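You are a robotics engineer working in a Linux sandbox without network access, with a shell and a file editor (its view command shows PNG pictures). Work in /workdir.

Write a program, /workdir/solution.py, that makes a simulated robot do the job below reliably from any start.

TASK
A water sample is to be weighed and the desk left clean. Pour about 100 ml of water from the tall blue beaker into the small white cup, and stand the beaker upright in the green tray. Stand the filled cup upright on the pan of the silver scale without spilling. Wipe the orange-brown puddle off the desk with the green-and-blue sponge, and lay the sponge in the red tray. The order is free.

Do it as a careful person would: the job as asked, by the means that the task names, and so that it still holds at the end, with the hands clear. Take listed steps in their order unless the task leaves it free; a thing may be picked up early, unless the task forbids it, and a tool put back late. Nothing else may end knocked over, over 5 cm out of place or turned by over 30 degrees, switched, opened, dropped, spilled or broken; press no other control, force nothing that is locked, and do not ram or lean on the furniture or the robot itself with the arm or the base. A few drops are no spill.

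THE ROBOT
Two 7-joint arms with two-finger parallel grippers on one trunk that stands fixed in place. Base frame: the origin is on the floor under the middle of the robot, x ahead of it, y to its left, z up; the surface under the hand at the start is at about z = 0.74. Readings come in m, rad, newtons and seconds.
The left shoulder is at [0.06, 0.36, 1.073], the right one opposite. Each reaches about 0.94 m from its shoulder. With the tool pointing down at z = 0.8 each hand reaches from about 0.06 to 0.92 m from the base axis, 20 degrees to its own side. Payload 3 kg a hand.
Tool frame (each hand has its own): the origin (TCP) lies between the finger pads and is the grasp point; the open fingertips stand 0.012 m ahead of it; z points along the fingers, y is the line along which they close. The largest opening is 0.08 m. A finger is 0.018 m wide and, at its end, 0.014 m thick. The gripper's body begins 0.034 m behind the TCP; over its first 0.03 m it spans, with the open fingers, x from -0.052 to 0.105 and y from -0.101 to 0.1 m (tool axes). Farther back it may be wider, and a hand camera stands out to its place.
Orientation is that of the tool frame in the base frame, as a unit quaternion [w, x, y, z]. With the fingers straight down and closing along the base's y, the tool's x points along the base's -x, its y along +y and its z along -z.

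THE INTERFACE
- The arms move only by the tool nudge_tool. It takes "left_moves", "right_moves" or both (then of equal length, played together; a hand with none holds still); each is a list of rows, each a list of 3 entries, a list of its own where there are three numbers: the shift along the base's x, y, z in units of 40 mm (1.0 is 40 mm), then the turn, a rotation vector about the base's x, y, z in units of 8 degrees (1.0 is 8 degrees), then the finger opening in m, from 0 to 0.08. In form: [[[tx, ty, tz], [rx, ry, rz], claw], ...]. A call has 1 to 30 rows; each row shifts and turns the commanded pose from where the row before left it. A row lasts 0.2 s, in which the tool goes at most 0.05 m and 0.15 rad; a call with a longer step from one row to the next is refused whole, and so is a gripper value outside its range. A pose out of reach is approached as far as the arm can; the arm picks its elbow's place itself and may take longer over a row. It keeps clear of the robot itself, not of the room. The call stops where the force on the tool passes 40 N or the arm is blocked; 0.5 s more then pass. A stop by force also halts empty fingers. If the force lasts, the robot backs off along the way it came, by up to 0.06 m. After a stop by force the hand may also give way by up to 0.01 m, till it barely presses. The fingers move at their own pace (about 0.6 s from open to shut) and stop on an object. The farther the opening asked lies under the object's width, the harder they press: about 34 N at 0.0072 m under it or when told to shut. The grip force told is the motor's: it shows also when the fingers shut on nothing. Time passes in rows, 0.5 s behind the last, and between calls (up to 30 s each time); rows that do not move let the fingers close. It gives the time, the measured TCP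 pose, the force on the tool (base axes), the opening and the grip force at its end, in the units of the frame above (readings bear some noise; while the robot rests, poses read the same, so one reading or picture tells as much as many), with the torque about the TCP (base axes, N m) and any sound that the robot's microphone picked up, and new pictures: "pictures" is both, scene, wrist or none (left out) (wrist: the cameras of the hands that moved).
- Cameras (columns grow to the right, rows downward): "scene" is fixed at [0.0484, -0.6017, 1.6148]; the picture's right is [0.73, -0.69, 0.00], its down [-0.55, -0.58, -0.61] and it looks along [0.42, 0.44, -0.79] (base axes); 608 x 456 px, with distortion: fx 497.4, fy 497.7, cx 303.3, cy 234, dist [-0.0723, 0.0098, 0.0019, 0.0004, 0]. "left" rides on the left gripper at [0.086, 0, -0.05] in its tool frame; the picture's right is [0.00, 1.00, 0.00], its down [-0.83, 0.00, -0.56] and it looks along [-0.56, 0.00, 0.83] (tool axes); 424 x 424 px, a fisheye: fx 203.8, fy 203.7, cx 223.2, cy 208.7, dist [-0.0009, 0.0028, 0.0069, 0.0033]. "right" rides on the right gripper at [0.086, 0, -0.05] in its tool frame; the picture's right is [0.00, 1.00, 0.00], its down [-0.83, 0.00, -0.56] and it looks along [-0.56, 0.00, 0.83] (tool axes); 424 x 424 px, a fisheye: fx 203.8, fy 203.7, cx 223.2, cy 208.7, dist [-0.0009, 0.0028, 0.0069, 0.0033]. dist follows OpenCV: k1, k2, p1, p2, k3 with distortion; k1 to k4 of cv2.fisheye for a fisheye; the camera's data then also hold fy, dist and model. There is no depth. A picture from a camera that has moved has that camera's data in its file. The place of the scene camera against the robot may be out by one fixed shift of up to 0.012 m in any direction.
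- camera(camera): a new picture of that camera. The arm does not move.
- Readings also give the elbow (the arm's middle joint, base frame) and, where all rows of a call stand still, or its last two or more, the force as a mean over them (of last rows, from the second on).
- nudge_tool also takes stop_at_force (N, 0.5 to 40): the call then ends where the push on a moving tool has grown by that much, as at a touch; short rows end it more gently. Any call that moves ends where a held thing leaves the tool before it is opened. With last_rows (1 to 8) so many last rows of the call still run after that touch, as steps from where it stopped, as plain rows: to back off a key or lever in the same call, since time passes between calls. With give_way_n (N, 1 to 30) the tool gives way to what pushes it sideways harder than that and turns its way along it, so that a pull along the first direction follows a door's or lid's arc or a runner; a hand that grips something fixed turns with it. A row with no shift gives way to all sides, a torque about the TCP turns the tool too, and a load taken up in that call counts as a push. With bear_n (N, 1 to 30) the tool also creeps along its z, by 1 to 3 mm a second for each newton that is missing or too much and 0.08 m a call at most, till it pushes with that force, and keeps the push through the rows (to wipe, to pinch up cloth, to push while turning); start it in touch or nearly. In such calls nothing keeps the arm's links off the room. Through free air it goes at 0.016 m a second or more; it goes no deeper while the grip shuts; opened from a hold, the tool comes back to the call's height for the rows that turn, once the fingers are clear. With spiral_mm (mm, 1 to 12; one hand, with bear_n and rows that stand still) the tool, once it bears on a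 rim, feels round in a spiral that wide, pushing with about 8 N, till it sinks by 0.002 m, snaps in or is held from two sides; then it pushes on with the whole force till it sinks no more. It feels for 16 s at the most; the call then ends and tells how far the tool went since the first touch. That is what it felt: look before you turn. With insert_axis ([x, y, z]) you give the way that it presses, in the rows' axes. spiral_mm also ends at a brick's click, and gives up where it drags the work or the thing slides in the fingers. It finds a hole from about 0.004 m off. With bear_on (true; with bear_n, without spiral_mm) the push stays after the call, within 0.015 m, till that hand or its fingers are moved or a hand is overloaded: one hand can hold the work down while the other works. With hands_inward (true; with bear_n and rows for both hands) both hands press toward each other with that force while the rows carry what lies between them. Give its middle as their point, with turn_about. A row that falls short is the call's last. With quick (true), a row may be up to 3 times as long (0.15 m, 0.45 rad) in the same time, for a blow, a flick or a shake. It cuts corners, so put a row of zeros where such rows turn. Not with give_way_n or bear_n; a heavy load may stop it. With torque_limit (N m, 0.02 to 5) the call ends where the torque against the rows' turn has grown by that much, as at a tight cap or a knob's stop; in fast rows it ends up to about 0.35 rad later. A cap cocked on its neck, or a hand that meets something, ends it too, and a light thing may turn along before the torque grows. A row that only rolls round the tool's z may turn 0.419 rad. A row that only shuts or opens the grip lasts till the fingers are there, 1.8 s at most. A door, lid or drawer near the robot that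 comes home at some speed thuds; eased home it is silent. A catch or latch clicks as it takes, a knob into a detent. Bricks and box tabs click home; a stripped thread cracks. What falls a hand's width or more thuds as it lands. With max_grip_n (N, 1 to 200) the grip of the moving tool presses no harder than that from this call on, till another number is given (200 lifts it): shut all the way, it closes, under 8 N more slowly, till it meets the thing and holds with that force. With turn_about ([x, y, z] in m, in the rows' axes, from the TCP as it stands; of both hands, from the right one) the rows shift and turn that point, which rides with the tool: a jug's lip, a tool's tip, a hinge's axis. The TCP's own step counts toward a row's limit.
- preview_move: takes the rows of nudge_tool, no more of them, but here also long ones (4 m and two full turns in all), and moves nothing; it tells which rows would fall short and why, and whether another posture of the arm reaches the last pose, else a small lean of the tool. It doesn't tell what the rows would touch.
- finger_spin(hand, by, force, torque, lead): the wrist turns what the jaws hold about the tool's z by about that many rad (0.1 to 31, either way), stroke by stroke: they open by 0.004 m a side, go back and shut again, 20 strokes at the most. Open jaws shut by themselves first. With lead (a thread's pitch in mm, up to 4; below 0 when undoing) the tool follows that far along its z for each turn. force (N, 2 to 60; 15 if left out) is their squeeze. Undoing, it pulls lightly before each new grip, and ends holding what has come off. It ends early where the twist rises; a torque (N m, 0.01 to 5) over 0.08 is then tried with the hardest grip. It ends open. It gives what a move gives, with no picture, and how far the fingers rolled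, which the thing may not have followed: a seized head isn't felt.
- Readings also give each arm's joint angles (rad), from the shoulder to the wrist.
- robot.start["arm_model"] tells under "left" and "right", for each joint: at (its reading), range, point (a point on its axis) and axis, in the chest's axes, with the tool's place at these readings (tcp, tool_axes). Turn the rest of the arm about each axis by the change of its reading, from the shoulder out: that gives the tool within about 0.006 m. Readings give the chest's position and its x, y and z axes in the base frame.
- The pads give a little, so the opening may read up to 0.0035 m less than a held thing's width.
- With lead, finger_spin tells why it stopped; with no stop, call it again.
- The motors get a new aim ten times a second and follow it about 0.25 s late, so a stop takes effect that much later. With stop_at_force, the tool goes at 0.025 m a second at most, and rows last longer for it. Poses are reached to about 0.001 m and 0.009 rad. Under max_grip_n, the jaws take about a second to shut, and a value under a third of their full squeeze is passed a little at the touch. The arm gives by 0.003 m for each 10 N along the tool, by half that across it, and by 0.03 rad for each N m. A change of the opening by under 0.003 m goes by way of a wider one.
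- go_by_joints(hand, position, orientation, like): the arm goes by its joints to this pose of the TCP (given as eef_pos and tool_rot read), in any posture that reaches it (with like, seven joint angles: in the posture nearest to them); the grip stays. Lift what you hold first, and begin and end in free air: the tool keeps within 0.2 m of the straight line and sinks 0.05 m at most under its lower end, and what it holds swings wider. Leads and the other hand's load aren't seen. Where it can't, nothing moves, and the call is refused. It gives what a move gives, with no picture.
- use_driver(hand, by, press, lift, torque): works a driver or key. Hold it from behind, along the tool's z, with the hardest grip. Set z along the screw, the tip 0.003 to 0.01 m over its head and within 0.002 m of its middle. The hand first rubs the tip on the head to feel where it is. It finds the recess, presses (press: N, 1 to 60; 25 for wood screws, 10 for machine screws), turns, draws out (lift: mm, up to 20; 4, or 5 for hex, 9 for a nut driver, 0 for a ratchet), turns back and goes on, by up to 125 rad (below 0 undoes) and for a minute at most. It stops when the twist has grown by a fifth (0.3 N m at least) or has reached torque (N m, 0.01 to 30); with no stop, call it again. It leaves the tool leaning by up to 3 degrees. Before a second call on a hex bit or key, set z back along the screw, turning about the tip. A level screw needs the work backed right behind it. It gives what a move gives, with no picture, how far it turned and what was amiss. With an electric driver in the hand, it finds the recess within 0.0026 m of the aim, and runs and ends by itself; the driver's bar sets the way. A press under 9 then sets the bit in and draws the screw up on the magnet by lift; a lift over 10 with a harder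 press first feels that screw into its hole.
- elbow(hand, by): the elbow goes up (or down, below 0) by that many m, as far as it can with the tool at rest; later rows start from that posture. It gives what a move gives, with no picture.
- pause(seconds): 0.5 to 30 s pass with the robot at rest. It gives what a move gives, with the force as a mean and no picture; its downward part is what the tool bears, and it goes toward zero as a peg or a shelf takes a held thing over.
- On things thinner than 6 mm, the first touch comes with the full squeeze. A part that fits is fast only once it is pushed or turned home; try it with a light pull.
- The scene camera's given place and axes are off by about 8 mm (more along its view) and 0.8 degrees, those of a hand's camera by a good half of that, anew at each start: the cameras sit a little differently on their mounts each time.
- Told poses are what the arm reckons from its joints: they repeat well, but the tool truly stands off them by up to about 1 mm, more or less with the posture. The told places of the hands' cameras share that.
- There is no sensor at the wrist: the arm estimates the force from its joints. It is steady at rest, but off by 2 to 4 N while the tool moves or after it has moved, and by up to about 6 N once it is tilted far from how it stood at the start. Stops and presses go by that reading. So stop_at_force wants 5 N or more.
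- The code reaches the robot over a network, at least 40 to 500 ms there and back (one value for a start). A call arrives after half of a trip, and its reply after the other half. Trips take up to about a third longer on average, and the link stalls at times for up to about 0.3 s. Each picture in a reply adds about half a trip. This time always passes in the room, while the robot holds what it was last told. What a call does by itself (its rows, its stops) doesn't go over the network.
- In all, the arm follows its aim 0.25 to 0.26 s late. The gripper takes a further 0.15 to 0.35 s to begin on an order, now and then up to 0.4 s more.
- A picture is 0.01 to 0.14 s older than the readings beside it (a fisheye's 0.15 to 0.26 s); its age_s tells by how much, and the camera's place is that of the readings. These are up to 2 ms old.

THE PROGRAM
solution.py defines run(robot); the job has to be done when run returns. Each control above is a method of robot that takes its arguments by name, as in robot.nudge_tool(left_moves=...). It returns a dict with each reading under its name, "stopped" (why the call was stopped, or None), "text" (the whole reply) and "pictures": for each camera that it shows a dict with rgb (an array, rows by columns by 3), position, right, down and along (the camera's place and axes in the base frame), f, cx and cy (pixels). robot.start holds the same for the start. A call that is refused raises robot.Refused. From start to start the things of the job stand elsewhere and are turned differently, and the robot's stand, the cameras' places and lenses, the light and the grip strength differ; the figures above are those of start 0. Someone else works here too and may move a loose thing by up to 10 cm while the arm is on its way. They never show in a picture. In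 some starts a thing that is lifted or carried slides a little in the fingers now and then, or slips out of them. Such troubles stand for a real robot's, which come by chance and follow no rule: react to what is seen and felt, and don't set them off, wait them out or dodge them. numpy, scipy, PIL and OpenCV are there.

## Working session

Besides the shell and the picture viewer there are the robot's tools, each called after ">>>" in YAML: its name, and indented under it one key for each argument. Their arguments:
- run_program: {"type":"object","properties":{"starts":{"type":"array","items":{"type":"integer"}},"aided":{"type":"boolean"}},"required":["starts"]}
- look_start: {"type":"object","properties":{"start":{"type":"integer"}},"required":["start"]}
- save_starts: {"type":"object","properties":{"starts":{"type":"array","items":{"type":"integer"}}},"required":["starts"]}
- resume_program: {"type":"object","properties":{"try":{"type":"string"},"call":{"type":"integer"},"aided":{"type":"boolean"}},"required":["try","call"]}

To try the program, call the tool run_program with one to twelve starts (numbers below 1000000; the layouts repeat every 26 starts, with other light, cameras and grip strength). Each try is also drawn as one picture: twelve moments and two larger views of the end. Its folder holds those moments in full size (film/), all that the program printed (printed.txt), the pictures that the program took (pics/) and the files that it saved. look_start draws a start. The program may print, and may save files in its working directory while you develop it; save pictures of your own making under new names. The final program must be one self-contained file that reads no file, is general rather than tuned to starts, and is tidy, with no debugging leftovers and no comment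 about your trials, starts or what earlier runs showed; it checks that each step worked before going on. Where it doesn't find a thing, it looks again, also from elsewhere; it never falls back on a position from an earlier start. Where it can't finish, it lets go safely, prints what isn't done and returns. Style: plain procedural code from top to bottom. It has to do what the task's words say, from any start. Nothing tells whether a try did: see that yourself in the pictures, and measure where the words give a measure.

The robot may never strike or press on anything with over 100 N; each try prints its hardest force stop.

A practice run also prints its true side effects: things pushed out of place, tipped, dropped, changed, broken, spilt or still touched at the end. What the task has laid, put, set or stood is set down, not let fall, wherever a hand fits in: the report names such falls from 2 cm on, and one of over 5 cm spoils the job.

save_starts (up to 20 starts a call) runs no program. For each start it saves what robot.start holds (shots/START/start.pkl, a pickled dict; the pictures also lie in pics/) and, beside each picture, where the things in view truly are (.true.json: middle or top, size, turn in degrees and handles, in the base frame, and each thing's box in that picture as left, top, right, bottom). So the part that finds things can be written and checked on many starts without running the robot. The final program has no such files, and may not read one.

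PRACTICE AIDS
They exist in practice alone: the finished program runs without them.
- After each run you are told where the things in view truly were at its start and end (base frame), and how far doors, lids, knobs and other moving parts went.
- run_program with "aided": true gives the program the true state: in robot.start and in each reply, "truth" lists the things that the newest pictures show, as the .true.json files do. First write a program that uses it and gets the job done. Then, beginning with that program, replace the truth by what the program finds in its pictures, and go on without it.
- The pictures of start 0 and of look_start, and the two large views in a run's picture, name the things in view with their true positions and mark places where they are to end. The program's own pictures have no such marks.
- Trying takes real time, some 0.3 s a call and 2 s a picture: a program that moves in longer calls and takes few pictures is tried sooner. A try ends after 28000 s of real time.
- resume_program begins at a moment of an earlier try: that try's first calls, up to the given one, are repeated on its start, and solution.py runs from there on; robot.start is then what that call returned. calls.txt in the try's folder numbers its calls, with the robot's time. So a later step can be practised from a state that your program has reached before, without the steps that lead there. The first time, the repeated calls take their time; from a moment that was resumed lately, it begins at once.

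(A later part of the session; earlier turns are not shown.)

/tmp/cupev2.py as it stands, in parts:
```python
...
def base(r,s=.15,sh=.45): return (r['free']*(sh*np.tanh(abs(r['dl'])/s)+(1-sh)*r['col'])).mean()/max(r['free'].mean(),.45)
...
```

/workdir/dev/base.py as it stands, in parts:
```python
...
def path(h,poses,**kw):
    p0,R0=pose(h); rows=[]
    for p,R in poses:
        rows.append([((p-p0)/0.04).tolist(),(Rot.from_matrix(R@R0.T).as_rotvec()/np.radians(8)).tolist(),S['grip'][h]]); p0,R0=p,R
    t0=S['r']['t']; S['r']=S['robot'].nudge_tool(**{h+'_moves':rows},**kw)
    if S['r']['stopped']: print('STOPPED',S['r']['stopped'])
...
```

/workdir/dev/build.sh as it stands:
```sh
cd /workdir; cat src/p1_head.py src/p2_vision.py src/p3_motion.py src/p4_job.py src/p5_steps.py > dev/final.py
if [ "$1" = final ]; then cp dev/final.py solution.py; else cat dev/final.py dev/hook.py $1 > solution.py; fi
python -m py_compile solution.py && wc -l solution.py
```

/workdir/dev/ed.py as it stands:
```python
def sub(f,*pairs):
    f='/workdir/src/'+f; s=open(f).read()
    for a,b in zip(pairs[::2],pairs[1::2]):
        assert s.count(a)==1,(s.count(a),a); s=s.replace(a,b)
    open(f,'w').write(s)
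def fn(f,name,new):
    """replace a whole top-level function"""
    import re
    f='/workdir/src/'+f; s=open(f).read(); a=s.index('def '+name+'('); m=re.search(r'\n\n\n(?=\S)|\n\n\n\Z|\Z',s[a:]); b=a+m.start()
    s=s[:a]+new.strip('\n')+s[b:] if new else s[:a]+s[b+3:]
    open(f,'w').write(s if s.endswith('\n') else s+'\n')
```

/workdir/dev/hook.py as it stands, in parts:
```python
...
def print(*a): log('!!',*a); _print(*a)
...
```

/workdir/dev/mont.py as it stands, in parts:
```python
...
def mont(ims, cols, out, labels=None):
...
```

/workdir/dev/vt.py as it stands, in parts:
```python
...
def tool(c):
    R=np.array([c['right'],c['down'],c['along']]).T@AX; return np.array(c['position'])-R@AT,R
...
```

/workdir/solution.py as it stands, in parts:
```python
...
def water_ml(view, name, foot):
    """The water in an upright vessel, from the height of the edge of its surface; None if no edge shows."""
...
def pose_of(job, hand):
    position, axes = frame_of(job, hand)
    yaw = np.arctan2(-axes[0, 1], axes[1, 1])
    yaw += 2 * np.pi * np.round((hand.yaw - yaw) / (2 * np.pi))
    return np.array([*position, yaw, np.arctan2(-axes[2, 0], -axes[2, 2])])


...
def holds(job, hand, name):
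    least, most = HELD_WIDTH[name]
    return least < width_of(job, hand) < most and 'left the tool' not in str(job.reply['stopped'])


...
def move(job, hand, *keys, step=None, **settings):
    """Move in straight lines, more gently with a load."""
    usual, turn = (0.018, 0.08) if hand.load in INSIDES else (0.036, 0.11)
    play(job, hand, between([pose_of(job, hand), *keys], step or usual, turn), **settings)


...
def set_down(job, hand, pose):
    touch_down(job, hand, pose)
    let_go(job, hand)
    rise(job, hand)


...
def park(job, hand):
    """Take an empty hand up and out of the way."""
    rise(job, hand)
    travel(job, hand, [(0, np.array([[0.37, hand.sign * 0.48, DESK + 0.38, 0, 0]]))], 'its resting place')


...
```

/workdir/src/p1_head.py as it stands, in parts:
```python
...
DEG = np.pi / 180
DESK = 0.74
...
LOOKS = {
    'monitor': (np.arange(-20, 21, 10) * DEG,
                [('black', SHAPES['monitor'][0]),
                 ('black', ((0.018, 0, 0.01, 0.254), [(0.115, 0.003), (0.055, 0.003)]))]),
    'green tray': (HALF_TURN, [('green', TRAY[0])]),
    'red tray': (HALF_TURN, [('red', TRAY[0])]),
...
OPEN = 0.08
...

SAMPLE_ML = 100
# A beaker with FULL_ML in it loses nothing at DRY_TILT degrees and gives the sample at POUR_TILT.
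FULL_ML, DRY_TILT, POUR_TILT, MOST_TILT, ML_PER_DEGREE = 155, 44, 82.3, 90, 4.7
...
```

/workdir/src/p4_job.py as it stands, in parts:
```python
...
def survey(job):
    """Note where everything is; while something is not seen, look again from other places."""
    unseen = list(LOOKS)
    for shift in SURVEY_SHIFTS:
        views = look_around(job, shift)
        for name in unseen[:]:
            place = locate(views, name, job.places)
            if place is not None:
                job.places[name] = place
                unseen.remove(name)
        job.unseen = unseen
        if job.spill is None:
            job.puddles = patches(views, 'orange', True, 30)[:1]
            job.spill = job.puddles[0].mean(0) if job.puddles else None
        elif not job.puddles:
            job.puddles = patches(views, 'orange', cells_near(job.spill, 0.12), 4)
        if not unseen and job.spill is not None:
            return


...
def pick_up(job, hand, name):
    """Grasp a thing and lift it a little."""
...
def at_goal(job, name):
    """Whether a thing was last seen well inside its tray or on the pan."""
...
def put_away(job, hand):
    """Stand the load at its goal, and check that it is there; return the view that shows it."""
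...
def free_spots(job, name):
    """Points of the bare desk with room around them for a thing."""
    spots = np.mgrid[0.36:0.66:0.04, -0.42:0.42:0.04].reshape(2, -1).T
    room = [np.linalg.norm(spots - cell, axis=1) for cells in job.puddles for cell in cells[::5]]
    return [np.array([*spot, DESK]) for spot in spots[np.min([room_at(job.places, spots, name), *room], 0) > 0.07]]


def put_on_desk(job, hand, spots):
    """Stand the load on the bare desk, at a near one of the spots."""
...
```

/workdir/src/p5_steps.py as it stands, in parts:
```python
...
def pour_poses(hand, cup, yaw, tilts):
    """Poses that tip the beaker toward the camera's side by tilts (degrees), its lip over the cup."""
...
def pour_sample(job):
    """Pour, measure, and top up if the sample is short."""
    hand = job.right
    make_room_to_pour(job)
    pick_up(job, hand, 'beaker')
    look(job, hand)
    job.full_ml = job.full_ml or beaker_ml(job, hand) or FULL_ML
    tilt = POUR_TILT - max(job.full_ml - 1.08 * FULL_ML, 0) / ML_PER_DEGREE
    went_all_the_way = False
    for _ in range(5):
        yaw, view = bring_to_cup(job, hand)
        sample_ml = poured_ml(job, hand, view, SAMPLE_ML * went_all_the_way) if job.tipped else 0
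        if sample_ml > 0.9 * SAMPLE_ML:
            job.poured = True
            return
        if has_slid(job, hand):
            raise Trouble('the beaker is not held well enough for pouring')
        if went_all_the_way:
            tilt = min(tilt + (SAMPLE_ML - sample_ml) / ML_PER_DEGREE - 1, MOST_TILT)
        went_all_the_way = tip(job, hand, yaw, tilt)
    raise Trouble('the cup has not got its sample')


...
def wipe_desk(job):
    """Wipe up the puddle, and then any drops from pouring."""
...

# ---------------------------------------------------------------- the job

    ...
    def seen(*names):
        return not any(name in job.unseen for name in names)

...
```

View /workdir/dev/v.png

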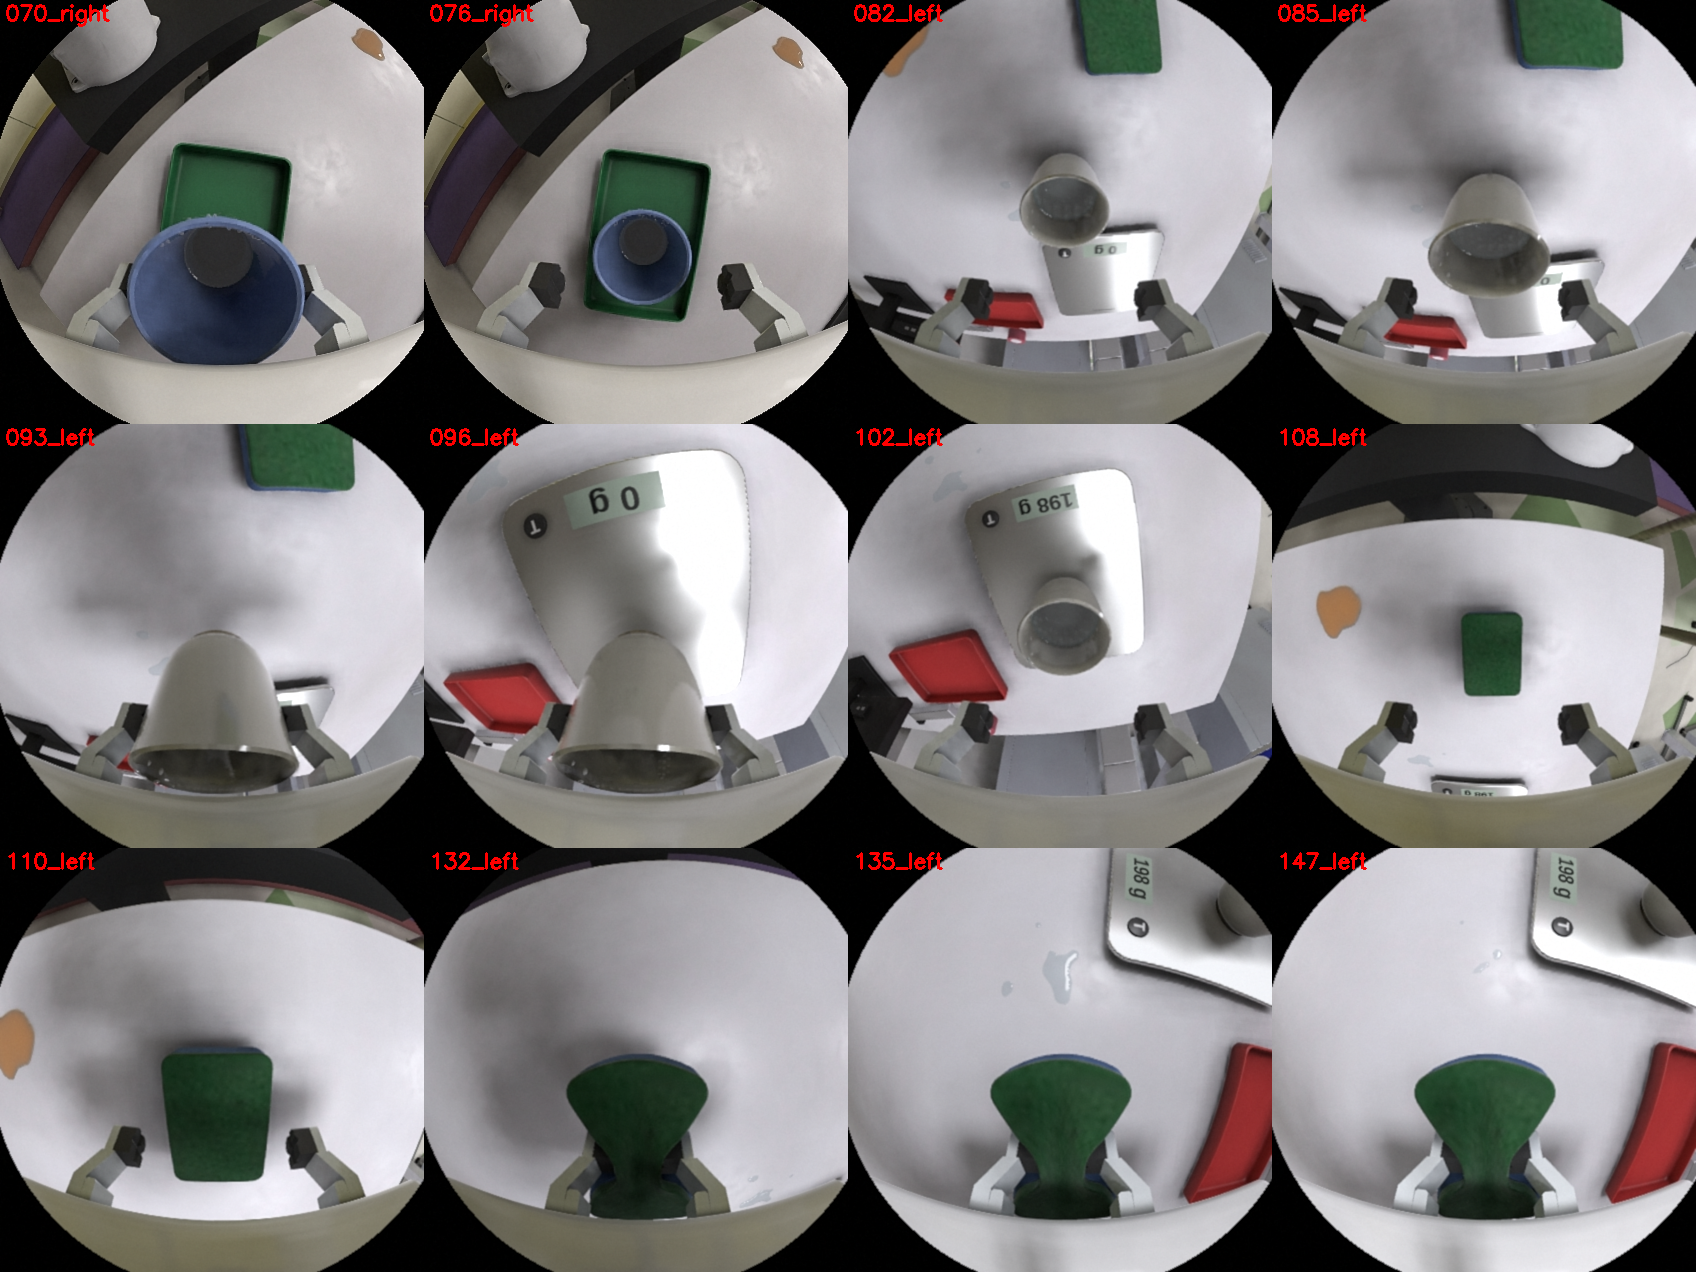

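```bash
cd /workdir; cp solution.py dev/final_b.py; cd src; cat > /tmp/e.py <<'E'
from ed import *
sub('p5_steps.py',"if sample_ml > 0.9 * SAMPLE_ML:","if sample_ml > 0.93 * SAMPLE_ML:","/ ML_PER_DEGREE - 1, MOST_TILT)","/ ML_PER_DEGREE - 1.4, MOST_TILT)")
sub('p4_job.py',"""        job.unseen = unseen
        if job.spill is None:""","""        if job.spill is None:""",
"""        if not unseen and job.spill is not None:
            return
""","""        job.unseen = unseen + ['puddle'] * (job.spill is None)
        if not job.unseen:
            return
""")
s=open('p5_steps.py').read(); a=s.index('# ---------------------------------------------------------------- the job')
s=s[:a]+'''# ---------------------------------------------------------------- clearing the hands

def attempt(job, action, *arguments):
    """Do something and tell whether it worked; if not, say why."""
    try:
        action(job, *arguments)
        return True
    except (Trouble, job.robot.Refused) as trouble:
        print(f'Trouble: {trouble}')
        return False


def stand_down(job, hand):
    """Stand the load on the desk; a tipped beaker first goes back the way it came."""
    *_, yaw, lean = pose_of(job, hand)
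    tilt = (lean - hand.upright) / DEG
    if hand.load == 'beaker' and tilt > 3:
        move(job, hand, *pour_poses(hand, job.places['cup'], yaw, [*np.arange(tilt, 0, -10), 0]))
    put_on_desk(job, hand, free_spots(job, hand.load))


def lower_in_place(job, hand):
    """Set the load down on whatever lies below it."""
    x, y, _, yaw, _ = pose_of(job, hand)
    set_down(job, hand, np.array([x, y, DESK - hand.foot[2], yaw, hand.upright]))


def clear_hands(job):
    """Stand down whatever is still held, and take both hands out of the way."""
    for hand in (job.left, job.right):
        for action in (stand_down, lower_in_place):
            if hand.load and holds(job, hand, hand.load):
                attempt(job, action, hand)
        attempt(job, let_go, hand)
        attempt(job, park, hand)


def draw_back(job, hand):
    """Bring a hand from where it starts to its resting place, by way of the desk's near edge."""
    pose = pose_of(job, hand)
    move(job, hand, [min(pose[0], 0.4), *pose[1:]])
    park(job, hand)


# ---------------------------------------------------------------- the job

def stow(job, hand, name):
    """Take a thing to its goal and clear the hand away."""
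    if not hand.load:
        pick_up(job, hand, name)
    view = put_away(job, hand)
    if name == 'cup':
        job.weighed_ml = water_ml(view, 'cup', job.places['cup'][[0, 1, 3]])
    park(job, hand)


def steps_left(job):
    """The steps that are not done, in words."""
    done = {'pour the sample': job.poured,
            'stand the beaker in the green tray': at_goal(job, 'beaker'),
            'stand the filled cup on the scale': at_goal(job, 'cup'),
            'wipe up the puddle': job.spill is not None and not job.puddles,
            'lay the sponge in the red tray': at_goal(job, 'sponge')}
    return [step for step in done if not done[step]]


def begin(job, step, *needed):
    """Count a try at a step, unless it is done, was tried often enough, or needs a thing that was not seen."""
    if step not in steps_left(job) or job.tries.count(step) >= MOST_TRIES or set(needed) & set(job.unseen):
        return False
    job.tries.append(step)
    return True


def do_steps(job):
    """Go through the steps that are left."""
    if begin(job, 'pour the sample', 'beaker', 'cup'):
        pour_sample(job)
    if begin(job, 'stand the beaker in the green tray', 'beaker', 'green tray'):
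        stow(job, job.right, 'beaker')
    if job.right.load:
        clear_hands(job)
    if job.poured and begin(job, 'stand the filled cup on the scale', 'cup', 'scale'):
        stow(job, job.left, 'cup')
    if begin(job, 'wipe up the puddle', 'puddle', 'sponge'):
        wipe_desk(job)
    if begin(job, 'lay the sponge in the red tray', 'sponge', 'red tray'):
        stow(job, job.left, 'sponge')


def report(job):
    undone = steps_left(job)
    if job.weighed_ml is not None and job.weighed_ml < 0.7 * SAMPLE_ML:
        undone.append(f'keep the sample in the cup (about {job.weighed_ml:.0f} ml are left)')
    if job.unseen:
        print('Not seen: ' + ', '.join(job.unseen))
    print('Not done: ' + '; '.join(undone) if undone else 'Done.')


def new_hand(side, sign):
    """The state of a hand; upright is the lean at which its load stands, foot the way from the TCP to its base."""
    return SimpleNamespace(side=side, sign=sign, shoulder=np.array([0.06, sign * 0.36, 1.073]),
                           opening=OPEN, yaw=0.0, lens=None,
                           load=None, upright=0.0, foot=None, first_width=None, own_view=None)


def run(robot):
    """Look over the desk and do what is left, round by round, until a look leaves nothing to try."""
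    job = SimpleNamespace(robot=robot, reply=robot.start, left=new_hand('left', 1), right=new_hand('right', -1),
                          places={}, unseen=list(LOOKS), puddles=[], spill=None, drip=None, tries=[],
                          full_ml=None, cup_misses=0, tipped=False, poured=False, weighed_ml=None)
    for hand in (job.left, job.right):
        attempt(job, draw_back, hand)
    for _ in range(MOST_ROUNDS):
        tried = len(job.tries)
        if attempt(job, survey) and attempt(job, do_steps) and len(job.tries) == tried:
            break
        clear_hands(job)
    report(job)
'''
open('p5_steps.py','w').write(s)
sub('p1_head.py',"SAMPLE_ML = 100\n","""# How often one step is tried, and how often the desk is looked over.
MOST_TRIES, MOST_ROUNDS = 6, 18

SAMPLE_ML = 100
""")
E
PYTHONPATH=../dev:$PYTHONPATH python /tmp/e.py; cd ..; sh dev/build.sh final; python dev/lint.py; sed -n '/^def survey/,/^def observe/p' solution.py
```

```text
1279 solution.py
unused local likely_places {'score'}
unused {'run'}
blank runs []
def survey(job):
    """Note where everything is; while something is not seen, look again from other places."""
    unseen = list(LOOKS)
    for shift in SURVEY_SHIFTS:
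        views = look_around(job, shift)
        for name in unseen[:]:
            place = locate(views, name, job.places)
            if place is not None:
                job.places[name] = place
                unseen.remove(name)
        if job.spill is None:
            job.puddles = patches(views, 'orange', True, 30)[:1]
            job.spill = job.puddles[0].mean(0) if job.puddles else None
        elif not job.puddles:
            job.puddles = patches(views, 'orange', cells_near(job.spill, 0.12), 4)
        job.unseen = unseen + ['puddle'] * (job.spill is None)
        if not job.unseen:
            return


def observe(job, hand, target):
```

>>> run_program:
  starts: [336,337,338,339,340,341,342,343,344,345,346,347]

```text
start 336: the program ran to its end; ended at 253 s after 160 calls; force stops 0; side effects: none; picture: runs/054_start336/film.png
truly, at the start (base frame, m): blue beaker middle [0.695, -0.214, 0.8], turned 58.0 degrees; small white cup middle [0.703, -0.043, 0.779], turned 113.0 degrees; green pass tray middle [0.48, -0.463, 0.752], turned -66.0 degrees; kitchen scale pan top [0.752, 0.22, 0.758], turned -90.0 degrees; sponge middle [0.329, 0.321, 0.756]; red rework tray middle [0.834, -0.01, 0.752], turned 90.0 degrees; small monitor middle [0.844, -0.354, 0.932], turned 90.0 degrees; kitchen scale tare button middle [0.648, 0.165, 0.759], slid to -0.0 (shut 0.0, open 0.002); kitchen scale middle [0.734, 0.22, 0.749], turned -90.0 degrees
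truly, at the end (base frame, m): blue beaker middle [0.48, -0.461, 0.804], turned 63.0 degrees; small white cup middle [0.751, 0.22, 0.797], turned 118.0 degrees; green pass tray middle [0.48, -0.463, 0.752], turned -66.0 degrees; kitchen scale pan top [0.752, 0.22, 0.758], turned -90.0 degrees; sponge middle [0.833, 0.023, 0.76]; red rework tray middle [0.834, -0.01, 0.752], turned 90.0 degrees
truly, parts that move: kitchen scale tare button slides from 0 (shut) to 2 (open) mm: -0 at the start, -0 to -0 on the way, -0 at the end
Done.

start 337: the program ran to its end; ended at 332 s after 200 calls; force stops 0; side effects: none; picture: runs/054_start337/film.png
truly, at the start (base frame, m): blue beaker middle [0.664, -0.433, 0.8], turned -119.0 degrees; small white cup middle [0.637, -0.094, 0.779], turned 83.0 degrees; green pass tray middle [0.472, -0.442, 0.752], turned 72.0 degrees; kitchen scale pan top [0.738, 0.22, 0.758], turned -90.0 degrees; sponge middle [0.552, 0.142, 0.756]; red rework tray middle [0.82, -0.01, 0.752], turned 90.0 degrees; small monitor middle [0.83, -0.354, 0.932], turned 90.0 degrees; kitchen scale tare button middle [0.634, 0.165, 0.759], slid to -0.0 (shut 0.0, open 0.002); kitchen scale middle [0.72, 0.22, 0.749], turned -90.0 degrees
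truly, at the end (base frame, m): blue beaker middle [0.472, -0.441, 0.804], turned 42.0 degrees; small white cup middle [0.737, 0.22, 0.797], turned 80.0 degrees; green pass tray middle [0.472, -0.442, 0.752], turned 72.0 degrees; kitchen scale pan top [0.738, 0.22, 0.758], turned -90.0 degrees; sponge middle [0.818, 0.023, 0.76]; red rework tray middle [0.82, -0.01, 0.752], turned 90.0 degrees
truly, parts that move: kitchen scale tare button slides from 0 (shut) to 2 (open) mm: -0 at the start, -0 to -0 on the way, -0 at the end
Trouble: the left hand did not arrive: it fell short
Done.

start 338: the program ran to its end; ended at 245 s after 160 calls; force stops 0; side effects: none; picture: runs/054_start338/film.png
truly, at the start (base frame, m): blue beaker middle [0.531, -0.28, 0.8], turned 72.0 degrees; small white cup middle [0.503, -0.09, 0.779], turned 159.0 degrees; green pass tray middle [0.402, -0.456, 0.752], turned -179.0 degrees; kitchen scale pan top [0.568, 0.219, 0.758], turned -90.0 degrees; sponge middle [0.351, 0.105, 0.756]; red rework tray middle [0.65, -0.011, 0.752], turned 90.0 degrees; small monitor middle [0.659, -0.355, 0.932], turned 90.0 degrees; kitchen scale middle [0.55, 0.219, 0.749], turned -90.0 degrees; kitchen scale tare button middle [0.464, 0.164, 0.759], slid to -0.0 (shut 0.0, open 0.002); guide rail middle [0.778, -0.15, 0.751], turned 98.0 degrees; wire spool middle [0.798, -0.005, 0.755], turned 90.0 degrees
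truly, at the end (base frame, m): blue beaker middle [0.404, -0.454, 0.804], turned 8.0 degrees; small white cup middle [0.567, 0.22, 0.797], turned 159.0 degrees; green pass tray middle [0.402, -0.456, 0.752], turned -179.0 degrees; kitchen scale pan top [0.568, 0.219, 0.758], turned -90.0 degrees; sponge middle [0.651, 0.003, 0.76]; red rework tray middle [0.65, -0.011, 0.752], turned 90.0 degrees; small monitor middle [0.659, -0.355, 0.932], turned 90.0 degrees
truly, parts that move: kitchen scale tare button slides from 0 (shut) to 2 (open) mm: -0 at the start, -0 to -0 on the way, -0 at the end
Done.

start 339: the program ran to its end; ended at 265 s after 149 calls; force stops 0; side effects: none; picture: runs/054_start339/film.png
truly, at the start (base frame, m): blue beaker middle [0.628, -0.303, 0.8], turned -153.0 degrees; small white cup middle [0.601, 0.031, 0.779], turned 36.0 degrees; green pass tray middle [0.401, -0.47, 0.752], turned -93.0 degrees; kitchen scale pan top [0.67, 0.22, 0.758], turned -90.0 degrees; sponge middle [0.426, 0.243, 0.756]; red rework tray middle [0.752, -0.01, 0.752], turned 90.0 degrees; small monitor middle [0.761, -0.354, 0.932], turned 90.0 degrees; kitchen scale tare button middle [0.566, 0.165, 0.759], slid to -0.0 (shut 0.0, open 0.002); kitchen scale middle [0.652, 0.22, 0.749], turned -90.0 degrees
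truly, at the end (base frame, m): blue beaker middle [0.401, -0.47, 0.804], turned 138.0 degrees; small white cup middle [0.668, 0.219, 0.797], turned 39.0 degrees; green pass tray middle [0.401, -0.47, 0.752], turned -93.0 degrees; kitchen scale pan top [0.67, 0.22, 0.758], turned -90.0 degrees; sponge middle [0.753, 0.021, 0.76]; red rework tray middle [0.752, -0.01, 0.752], turned 90.0 degrees
truly, parts that move: kitchen scale tare button slides from 0 (shut) to 2 (open) mm: -0 at the start, -0 to -0 on the way, -0 at the end
Done.

start 340: the program ran to its end; ended at 267 s after 166 calls; force stops 0; side effects: none; picture: runs/054_start340/film.png
truly, at the start (base frame, m): blue beaker middle [0.471, -0.195, 0.8], turned -82.0 degrees; small white cup middle [0.613, 0.076, 0.779], turned 0.0 degrees; green pass tray middle [0.461, -0.447, 0.752], turned -52.0 degrees; kitchen scale pan top [0.702, 0.27, 0.758], turned -90.0 degrees; sponge middle [0.332, 0.373, 0.756]; red rework tray middle [0.784, 0.04, 0.752], turned 90.0 degrees; kitchen scale tare button middle [0.598, 0.215, 0.759], slid to -0.0 (shut 0.0, open 0.002); kitchen scale middle [0.684, 0.27, 0.749], turned -90.0 degrees; small monitor middle [0.794, -0.304, 0.932], turned 90.0 degrees
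truly, at the end (base frame, m): blue beaker middle [0.46, -0.446, 0.804], turned -10.0 degrees; small white cup middle [0.701, 0.269, 0.797], turned 4.0 degrees; green pass tray middle [0.461, -0.447, 0.752], turned -52.0 degrees; kitchen scale pan top [0.702, 0.27, 0.758], turned -90.0 degrees; sponge middle [0.781, 0.073, 0.76]; red rework tray middle [0.784, 0.04, 0.752], turned 90.0 degrees
truly, parts that move: kitchen scale tare button slides from 0 (shut) to 2 (open) mm: -0 at the start, -0 to -0 on the way, -0 at the end
Done.

start 341: the program ran to its end; ended at 240 s after 156 calls; force stops 0; side effects: none; picture: runs/054_start341/film.png
truly, at the start (base frame, m): blue beaker middle [0.503, -0.004, 0.8], turned 160.0 degrees; small white cup middle [0.469, 0.141, 0.779], turned -158.0 degrees; green pass tray middle [0.397, -0.304, 0.752], turned 50.0 degrees; kitchen scale pan top [0.568, 0.308, 0.758], turned -90.0 degrees; sponge middle [0.367, 0.268, 0.756]; red rework tray middle [0.65, 0.078, 0.752], turned 90.0 degrees; kitchen scale tare button middle [0.464, 0.253, 0.759], slid to -0.0 (shut 0.0, open 0.002); small monitor middle [0.659, -0.266, 0.932], turned 90.0 degrees; kitchen scale middle [0.55, 0.308, 0.749], turned -90.0 degrees
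truly, at the end (base frame, m): blue beaker middle [0.398, -0.303, 0.804], turned 145.0 degrees; small white cup middle [0.569, 0.308, 0.797], turned -165.0 degrees; green pass tray middle [0.397, -0.304, 0.752], turned 50.0 degrees; kitchen scale pan top [0.568, 0.308, 0.758], turned -90.0 degrees; sponge middle [0.652, 0.114, 0.76]; red rework tray middle [0.65, 0.078, 0.752], turned 90.0 degrees; small monitor middle [0.659, -0.266, 0.932], turned 90.0 degrees; kitchen scale tare button middle [0.464, 0.253, 0.759], slid to -0.0 (shut 0.0, open 0.002); kitchen scale middle [0.55, 0.308, 0.749], turned -90.0 degrees
truly, parts that move: kitchen scale tare button slides from 0 (shut) to 2 (open) mm: -0 at the start, -0 to -0 on the way, -0 at the end
Done.

start 342: the program ran to its end; ended at 239 s after 147 calls; force stops 0; side effects: none; picture: runs/054_start342/film.png
truly, at the start (base frame, m): blue beaker middle [0.401, -0.18, 0.8], turned -75.0 degrees; small white cup middle [0.543, -0.088, 0.779], turned -107.0 degrees; green pass tray middle [0.539, -0.41, 0.752], turned 145.0 degrees; kitchen scale pan top [0.663, 0.17, 0.758], turned -90.0 degrees; sponge middle [0.421, 0.078, 0.756]; red rework tray middle [0.745, -0.06, 0.752], turned 90.0 degrees; small monitor middle [0.755, -0.404, 0.932], turned 90.0 degrees; kitchen scale tare button middle [0.559, 0.115, 0.759], slid to -0.0 (shut 0.0, open 0.002); kitchen scale middle [0.645, 0.17, 0.749], turned -90.0 degrees
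truly, at the end (base frame, m): blue beaker middle [0.539, -0.409, 0.804], turned 53.0 degrees; small white cup middle [0.66, 0.171, 0.797], turned -111.0 degrees; green pass tray middle [0.539, -0.41, 0.752], turned 145.0 degrees; kitchen scale pan top [0.663, 0.17, 0.758], turned -90.0 degrees; sponge middle [0.747, -0.029, 0.76]; red rework tray middle [0.745, -0.06, 0.752], turned 90.0 degrees; small monitor middle [0.755, -0.404, 0.932], turned 90.0 degrees
truly, parts that move: kitchen scale tare button slides from 0 (shut) to 2 (open) mm: -0 at the start, -0 to -0 on the way, -0 at the end
Done.

start 343: the program ran to its end; ended at 347 s after 199 calls; force stops 0; side effects: none; picture: runs/054_start343/film.png
truly, at the start (base frame, m): blue beaker middle [0.575, -0.23, 0.8], turned 37.0 degrees; small white cup middle [0.398, -0.139, 0.779], turned 81.0 degrees; green pass tray middle [0.402, -0.331, 0.752], turned -168.0 degrees; kitchen scale pan top [0.619, 0.22, 0.758], turned -90.0 degrees; sponge middle [0.52, 0.001, 0.756]; red rework tray middle [0.701, -0.01, 0.752], turned 90.0 degrees; kitchen scale tare button middle [0.515, 0.165, 0.759], slid to -0.0 (shut 0.0, open 0.002); small monitor middle [0.711, -0.354, 0.932], turned 90.0 degrees; kitchen scale middle [0.601, 0.22, 0.749], turned -90.0 degrees
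truly, at the end (base frame, m): blue beaker middle [0.405, -0.331, 0.804], turned 36.0 degrees; small white cup middle [0.616, 0.219, 0.797], turned 78.0 degrees; green pass tray middle [0.402, -0.331, 0.752], turned -168.0 degrees; kitchen scale pan top [0.619, 0.22, 0.758], turned -90.0 degrees; sponge middle [0.702, 0.022, 0.76]; red rework tray middle [0.701, -0.01, 0.752], turned 90.0 degrees; small monitor middle [0.711, -0.354, 0.932], turned 90.0 degrees
truly, parts that move: kitchen scale tare button slides from 0 (shut) to 2 (open) mm: -0 at the start, -0 to -0 on the way, -0 at the end
Trouble: the beaker slipped out of the right hand
Done.

start 344: the program ran to its end; ended at 229 s after 149 calls; force stops 0; side effects: none; picture: runs/054_start344/film.png
truly, at the start (base frame, m): blue beaker middle [0.552, -0.158, 0.8], turned -148.0 degrees; small white cup middle [0.394, -0.198, 0.779], turned -38.0 degrees; green pass tray middle [0.418, -0.402, 0.752], turned 139.0 degrees; kitchen scale pan top [0.607, 0.22, 0.758], turned -90.0 degrees; sponge middle [0.403, 0.271, 0.756]; red rework tray middle [0.689, -0.01, 0.752], turned 90.0 degrees; small monitor middle [0.698, -0.354, 0.932], turned 90.0 degrees; kitchen scale middle [0.589, 0.22, 0.749], turned -90.0 degrees; kitchen scale tare button middle [0.503, 0.165, 0.759], slid to -0.0 (shut 0.0, open 0.002); guide rail middle [0.816, -0.149, 0.751], turned 98.0 degrees
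truly, at the end (base frame, m): blue beaker middle [0.419, -0.401, 0.804], turned 169.0 degrees; small white cup middle [0.605, 0.22, 0.797], turned -39.0 degrees; green pass tray middle [0.418, -0.402, 0.752], turned 139.0 degrees; kitchen scale pan top [0.607, 0.22, 0.758], turned -90.0 degrees; sponge middle [0.689, 0.002, 0.76]; red rework tray middle [0.689, -0.01, 0.752], turned 90.0 degrees; small monitor middle [0.698, -0.354, 0.932], turned 90.0 degrees
truly, parts that move: kitchen scale tare button slides from 0 (shut) to 2 (open) mm: -0 at the start, -0 to -0 on the way, -0 at the end
Done.

start 345: the program ran to its end; ended at 267 s after 158 calls; force stops 0; side effects: none; picture: runs/054_start345/film.png
truly, at the start (base frame, m): blue beaker middle [0.533, -0.207, 0.8], turned 178.0 degrees; small white cup middle [0.526, -0.06, 0.779], turned 52.0 degrees; green pass tray middle [0.376, -0.559, 0.752], turned -149.0 degrees; kitchen scale pan top [0.632, 0.17, 0.758], turned -90.0 degrees; sponge middle [0.376, 0.084, 0.756]; red rework tray middle [0.714, -0.06, 0.752], turned 90.0 degrees; small monitor middle [0.723, -0.404, 0.932], turned 90.0 degrees; kitchen scale tare button middle [0.528, 0.115, 0.759], slid to -0.0 (shut 0.0, open 0.002); kitchen scale middle [0.614, 0.17, 0.749], turned -90.0 degrees
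truly, at the end (base frame, m): blue beaker middle [0.377, -0.56, 0.804], turned 157.0 degrees; small white cup middle [0.631, 0.169, 0.797], turned 46.0 degrees; green pass tray middle [0.376, -0.559, 0.752], turned -149.0 degrees; kitchen scale pan top [0.632, 0.17, 0.758], turned -90.0 degrees; sponge middle [0.712, -0.028, 0.76]; red rework tray middle [0.714, -0.06, 0.752], turned 90.0 degrees; small monitor middle [0.723, -0.404, 0.932], turned 90.0 degrees
truly, parts that move: kitchen scale tare button slides from 0 (shut) to 2 (open) mm: -0 at the start, -0 to -0 on the way, -0 at the end
Done.

start 346: the program ran to its end; ended at 243 s after 155 calls; force stops 0; side effects: none; picture: runs/054_start346/film.png
truly, at the start (base frame, m): blue beaker middle [0.521, -0.137, 0.8], turned 154.0 degrees; small white cup middle [0.556, 0.076, 0.779], turned -180.0 degrees; green pass tray middle [0.358, -0.249, 0.752], turned -110.0 degrees; kitchen scale pan top [0.612, 0.22, 0.758], turned -90.0 degrees; sponge middle [0.306, 0.167, 0.756]; red rework tray middle [0.694, -0.01, 0.752], turned 90.0 degrees; small monitor middle [0.703, -0.354, 0.932], turned 90.0 degrees; kitchen scale tare button middle [0.508, 0.165, 0.759], slid to -0.0 (shut 0.0, open 0.002); kitchen scale middle [0.594, 0.22, 0.749], turned -90.0 degrees; guide rail middle [0.821, -0.149, 0.751], turned 98.0 degrees
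truly, at the end (base frame, m): blue beaker middle [0.358, -0.248, 0.804], turned 179.0 degrees; small white cup middle [0.611, 0.219, 0.797], turned -180.0 degrees; green pass tray middle [0.358, -0.249, 0.752], turned -110.0 degrees; kitchen scale pan top [0.612, 0.22, 0.758], turned -90.0 degrees; sponge middle [0.696, 0.023, 0.76]; red rework tray middle [0.694, -0.01, 0.752], turned 90.0 degrees; small monitor middle [0.703, -0.354, 0.932], turned 90.0 degrees
truly, parts that move: kitchen scale tare button slides from 0 (shut) to 2 (open) mm: -0 at the start, -0 to -0 on the way, -0 at the end
Done.

start 347: the program ran to its end; ended at 278 s after 149 calls; force stops 0; side effects: none; picture: runs/054_start347/film.png
truly, at the start (base frame, m): blue beaker middle [0.491, -0.245, 0.8], turned -8.0 degrees; small white cup middle [0.49, -0.121, 0.779], turned -81.0 degrees; green pass tray middle [0.403, -0.407, 0.752], turned -159.0 degrees; kitchen scale pan top [0.568, 0.208, 0.758], turned -90.0 degrees; sponge middle [0.367, 0.127, 0.756]; red rework tray middle [0.776, 0.162, 0.752], turned 92.0 degrees; small monitor middle [0.659, -0.366, 0.932], turned 90.0 degrees; kitchen scale middle [0.55, 0.208, 0.749], turned -90.0 degrees; kitchen scale tare button middle [0.464, 0.153, 0.759], slid to -0.0 (shut 0.0, open 0.002); wire spool middle [0.798, -0.016, 0.755], turned 90.0 degrees
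truly, at the end (base frame, m): blue beaker middle [0.402, -0.408, 0.804], turned -27.0 degrees; small white cup middle [0.567, 0.209, 0.797], turned -79.0 degrees; green pass tray middle [0.403, -0.407, 0.752], turned -159.0 degrees; kitchen scale pan top [0.568, 0.208, 0.758], turned -90.0 degrees; sponge middle [0.775, 0.193, 0.76]; red rework tray middle [0.776, 0.162, 0.752], turned 92.0 degrees; small monitor middle [0.659, -0.366, 0.932], turned 90.0 degrees
truly, parts that move: kitchen scale tare button slides from 0 (shut) to 2 (open) mm: -0 at the start, -0 to -0 on the way, -0 at the end
Done.
```

```bash
cd /workdir; export PYTHONPATH=dev:$PYTHONPATH; python dev/endcheck.py 054
```

```text
(no output)
```

View /workdir/dev/v.png

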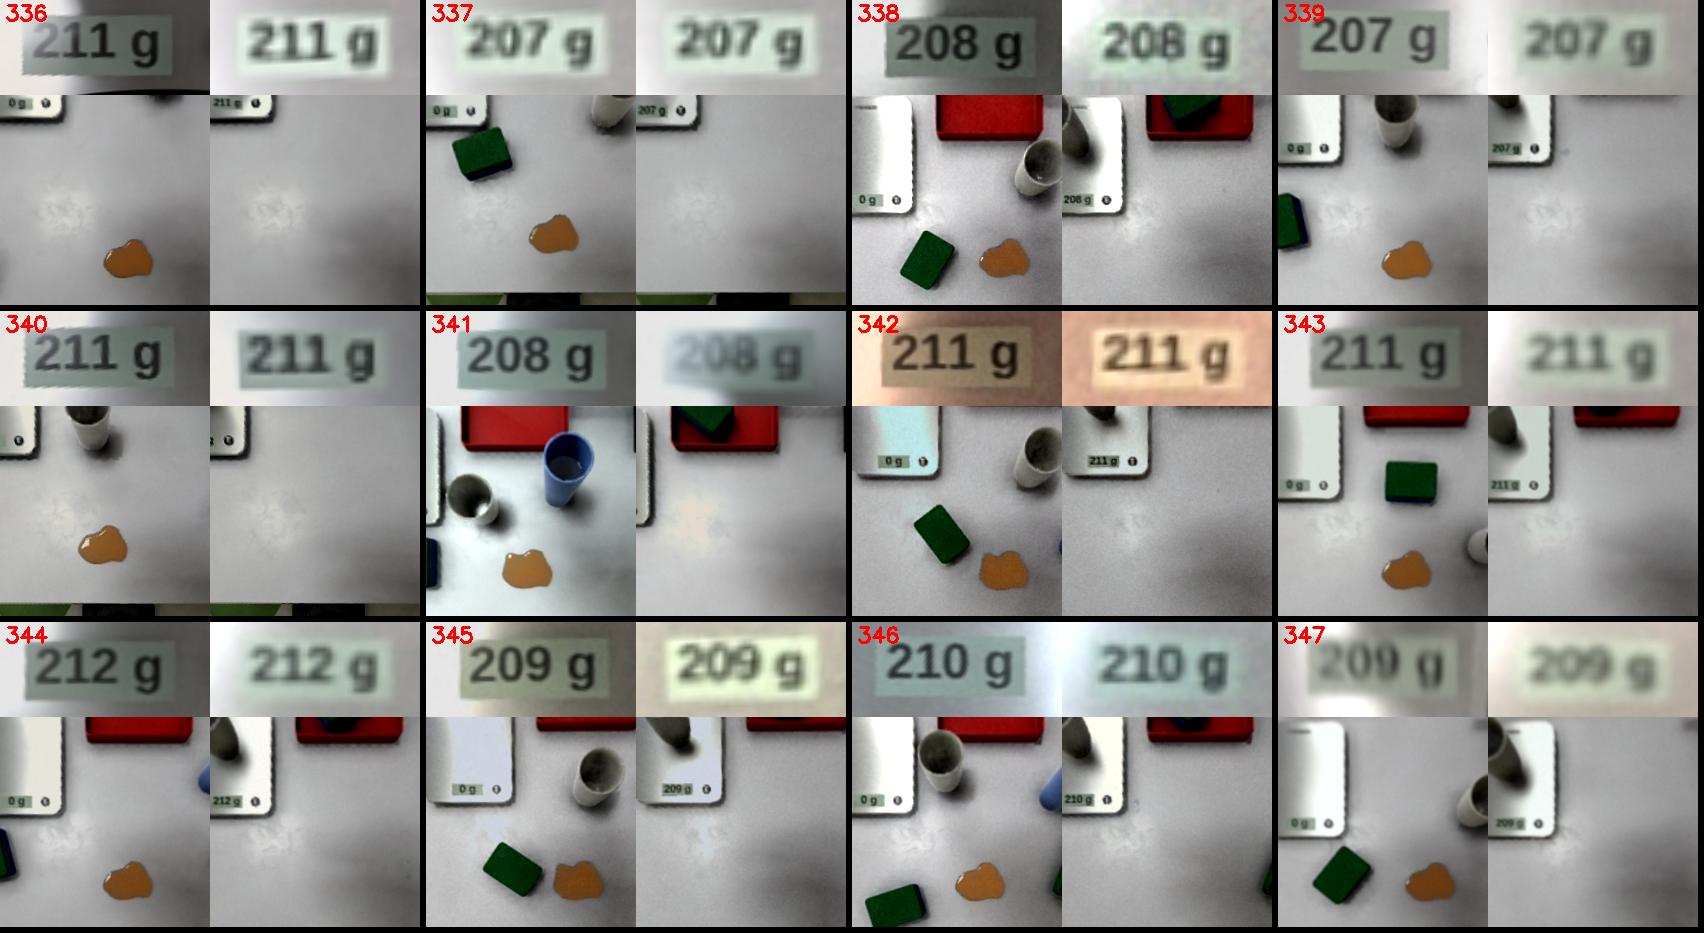

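```bash
cd /workdir; cp solution.py dev/final_c.py; export PYTHONPATH=dev:$PYTHONPATH; cat > dev/pics.py <<'E'
# usage: pics.py run first last [max] -> montage of the program's pictures between two calls
from vt import *
import json
run=sys.argv[1]; F=[f for f in sorted(glob.glob(f'runs/{run}/pics/*.png')) if int(sys.argv[2])<=int(os.path.basename(f)[:3])<=int(sys.argv[3])][:int((sys.argv[4:] or [8])[0])]
mont([cv2.imread(f) for f in F],4,'dev/v.png',[os.path.basename(f)[:-4] for f in F])
E
cat > dev/poses.py <<'E'
from vt import *
import json
run=sys.argv[1]; T={int(l.split()[0]):l.split()[1] for l in open(f'runs/{run}/calls.txt') if l[0].isdigit()}
for f in sorted(glob.glob(f'runs/{run}/pics/*.json'))[3:]:
    n=int(os.path.basename(f)[:3])
    if not int(sys.argv[2])<=n<=int(sys.argv[3]): continue
    p,R=tool(json.load(open(f))); print(os.path.basename(f)[:-5],T.get(n),p.round(3),round(np.arctan2(-R[0,1],R[1,1])/DEG),round(np.arctan2(-R[2,0],-R[2,2])/DEG))
E
python dev/poses.py 054_start337 75 185; echo; python dev/poses.py 054_start343 35 125
```

```text
076_right 125.1 [ 0.471 -0.436  0.91 ] 94 -35
082_left 136.6 [ 0.636 -0.094  0.9  ] 7 0
085_left 141.3 [ 0.637 -0.095  0.847] 7 0
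094_left 158.0 [0.695 0.087 0.841] 5 0
097_left 161.5 [0.735 0.219 0.841] 3 0
103_left 181.9 [0.738 0.22  0.91 ] 3 0
109_left 188.2 [0.551 0.142 0.902] -70 -24
111_left 189.3 [0.552 0.142 0.801] -71 -25
132_left 226.1 [ 0.421 -0.076  0.808] -76 -24
135_left 228.9 [ 0.562 -0.116  0.825] -110 -24
161_left 269.9 [0.401 0.3   1.08 ] 0 0
164_left 280.6 [0.459 0.28  1.02 ] 0 -30
167_left 287.7 [0.45  0.04  1.021] 0 -5
173_right 300.1 [ 0.401 -0.36   1.079] 0 0
176_right 302.5 [ 0.43  -0.399  1.02 ] 0 -35
179_right 304.6 [ 0.451 -0.139  1.02 ] 0 -5
185_left 312.2 [ 0.559 -0.024  0.9  ] 38 -24

039_right 63.1 [ 0.574 -0.229  0.898] 119 -35
041_right 70.0 [ 0.574 -0.229  0.888] 119 -35
047_right 76.8 [ 0.575 -0.229  0.853] 119 -35
063_left 101.6 [0.4   0.299 1.08 ] 0 0
067_left 107.8 [0.46  0.279 1.02 ] 0 -30
070_left 113.1 [0.45  0.039 1.02 ] 0 -5
077_right 127.5 [ 0.4   -0.36   1.079] 0 0
080_right 132.4 [ 0.431 -0.399  1.02 ] 0 -35
084_right 140.1 [ 0.45  -0.139  1.02 ] 0 -6
090_right 155.5 [ 0.36  -0.063  0.899] -30 -35
093_right 158.2 [ 0.359 -0.063  0.889] -30 -35
099_right 169.4 [ 0.359 -0.062  0.853] -30 -35
102_right 173.6 [ 0.359 -0.062  0.889] -30 -35
105_right 177.4 [ 0.477 -0.207  0.889] -42 -35
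107_right 183.2 [ 0.435 -0.173  0.88 ] -42 9
113_right 193.1 [ 0.478 -0.211  0.888] -42 -35
116_right 197.9 [ 0.478 -0.211  0.888] -42 -35
119_right 204.5 [ 0.403 -0.334  0.888] -40 -35
125_right 214.3 [ 0.406 -0.333  0.909] -40 -35
```

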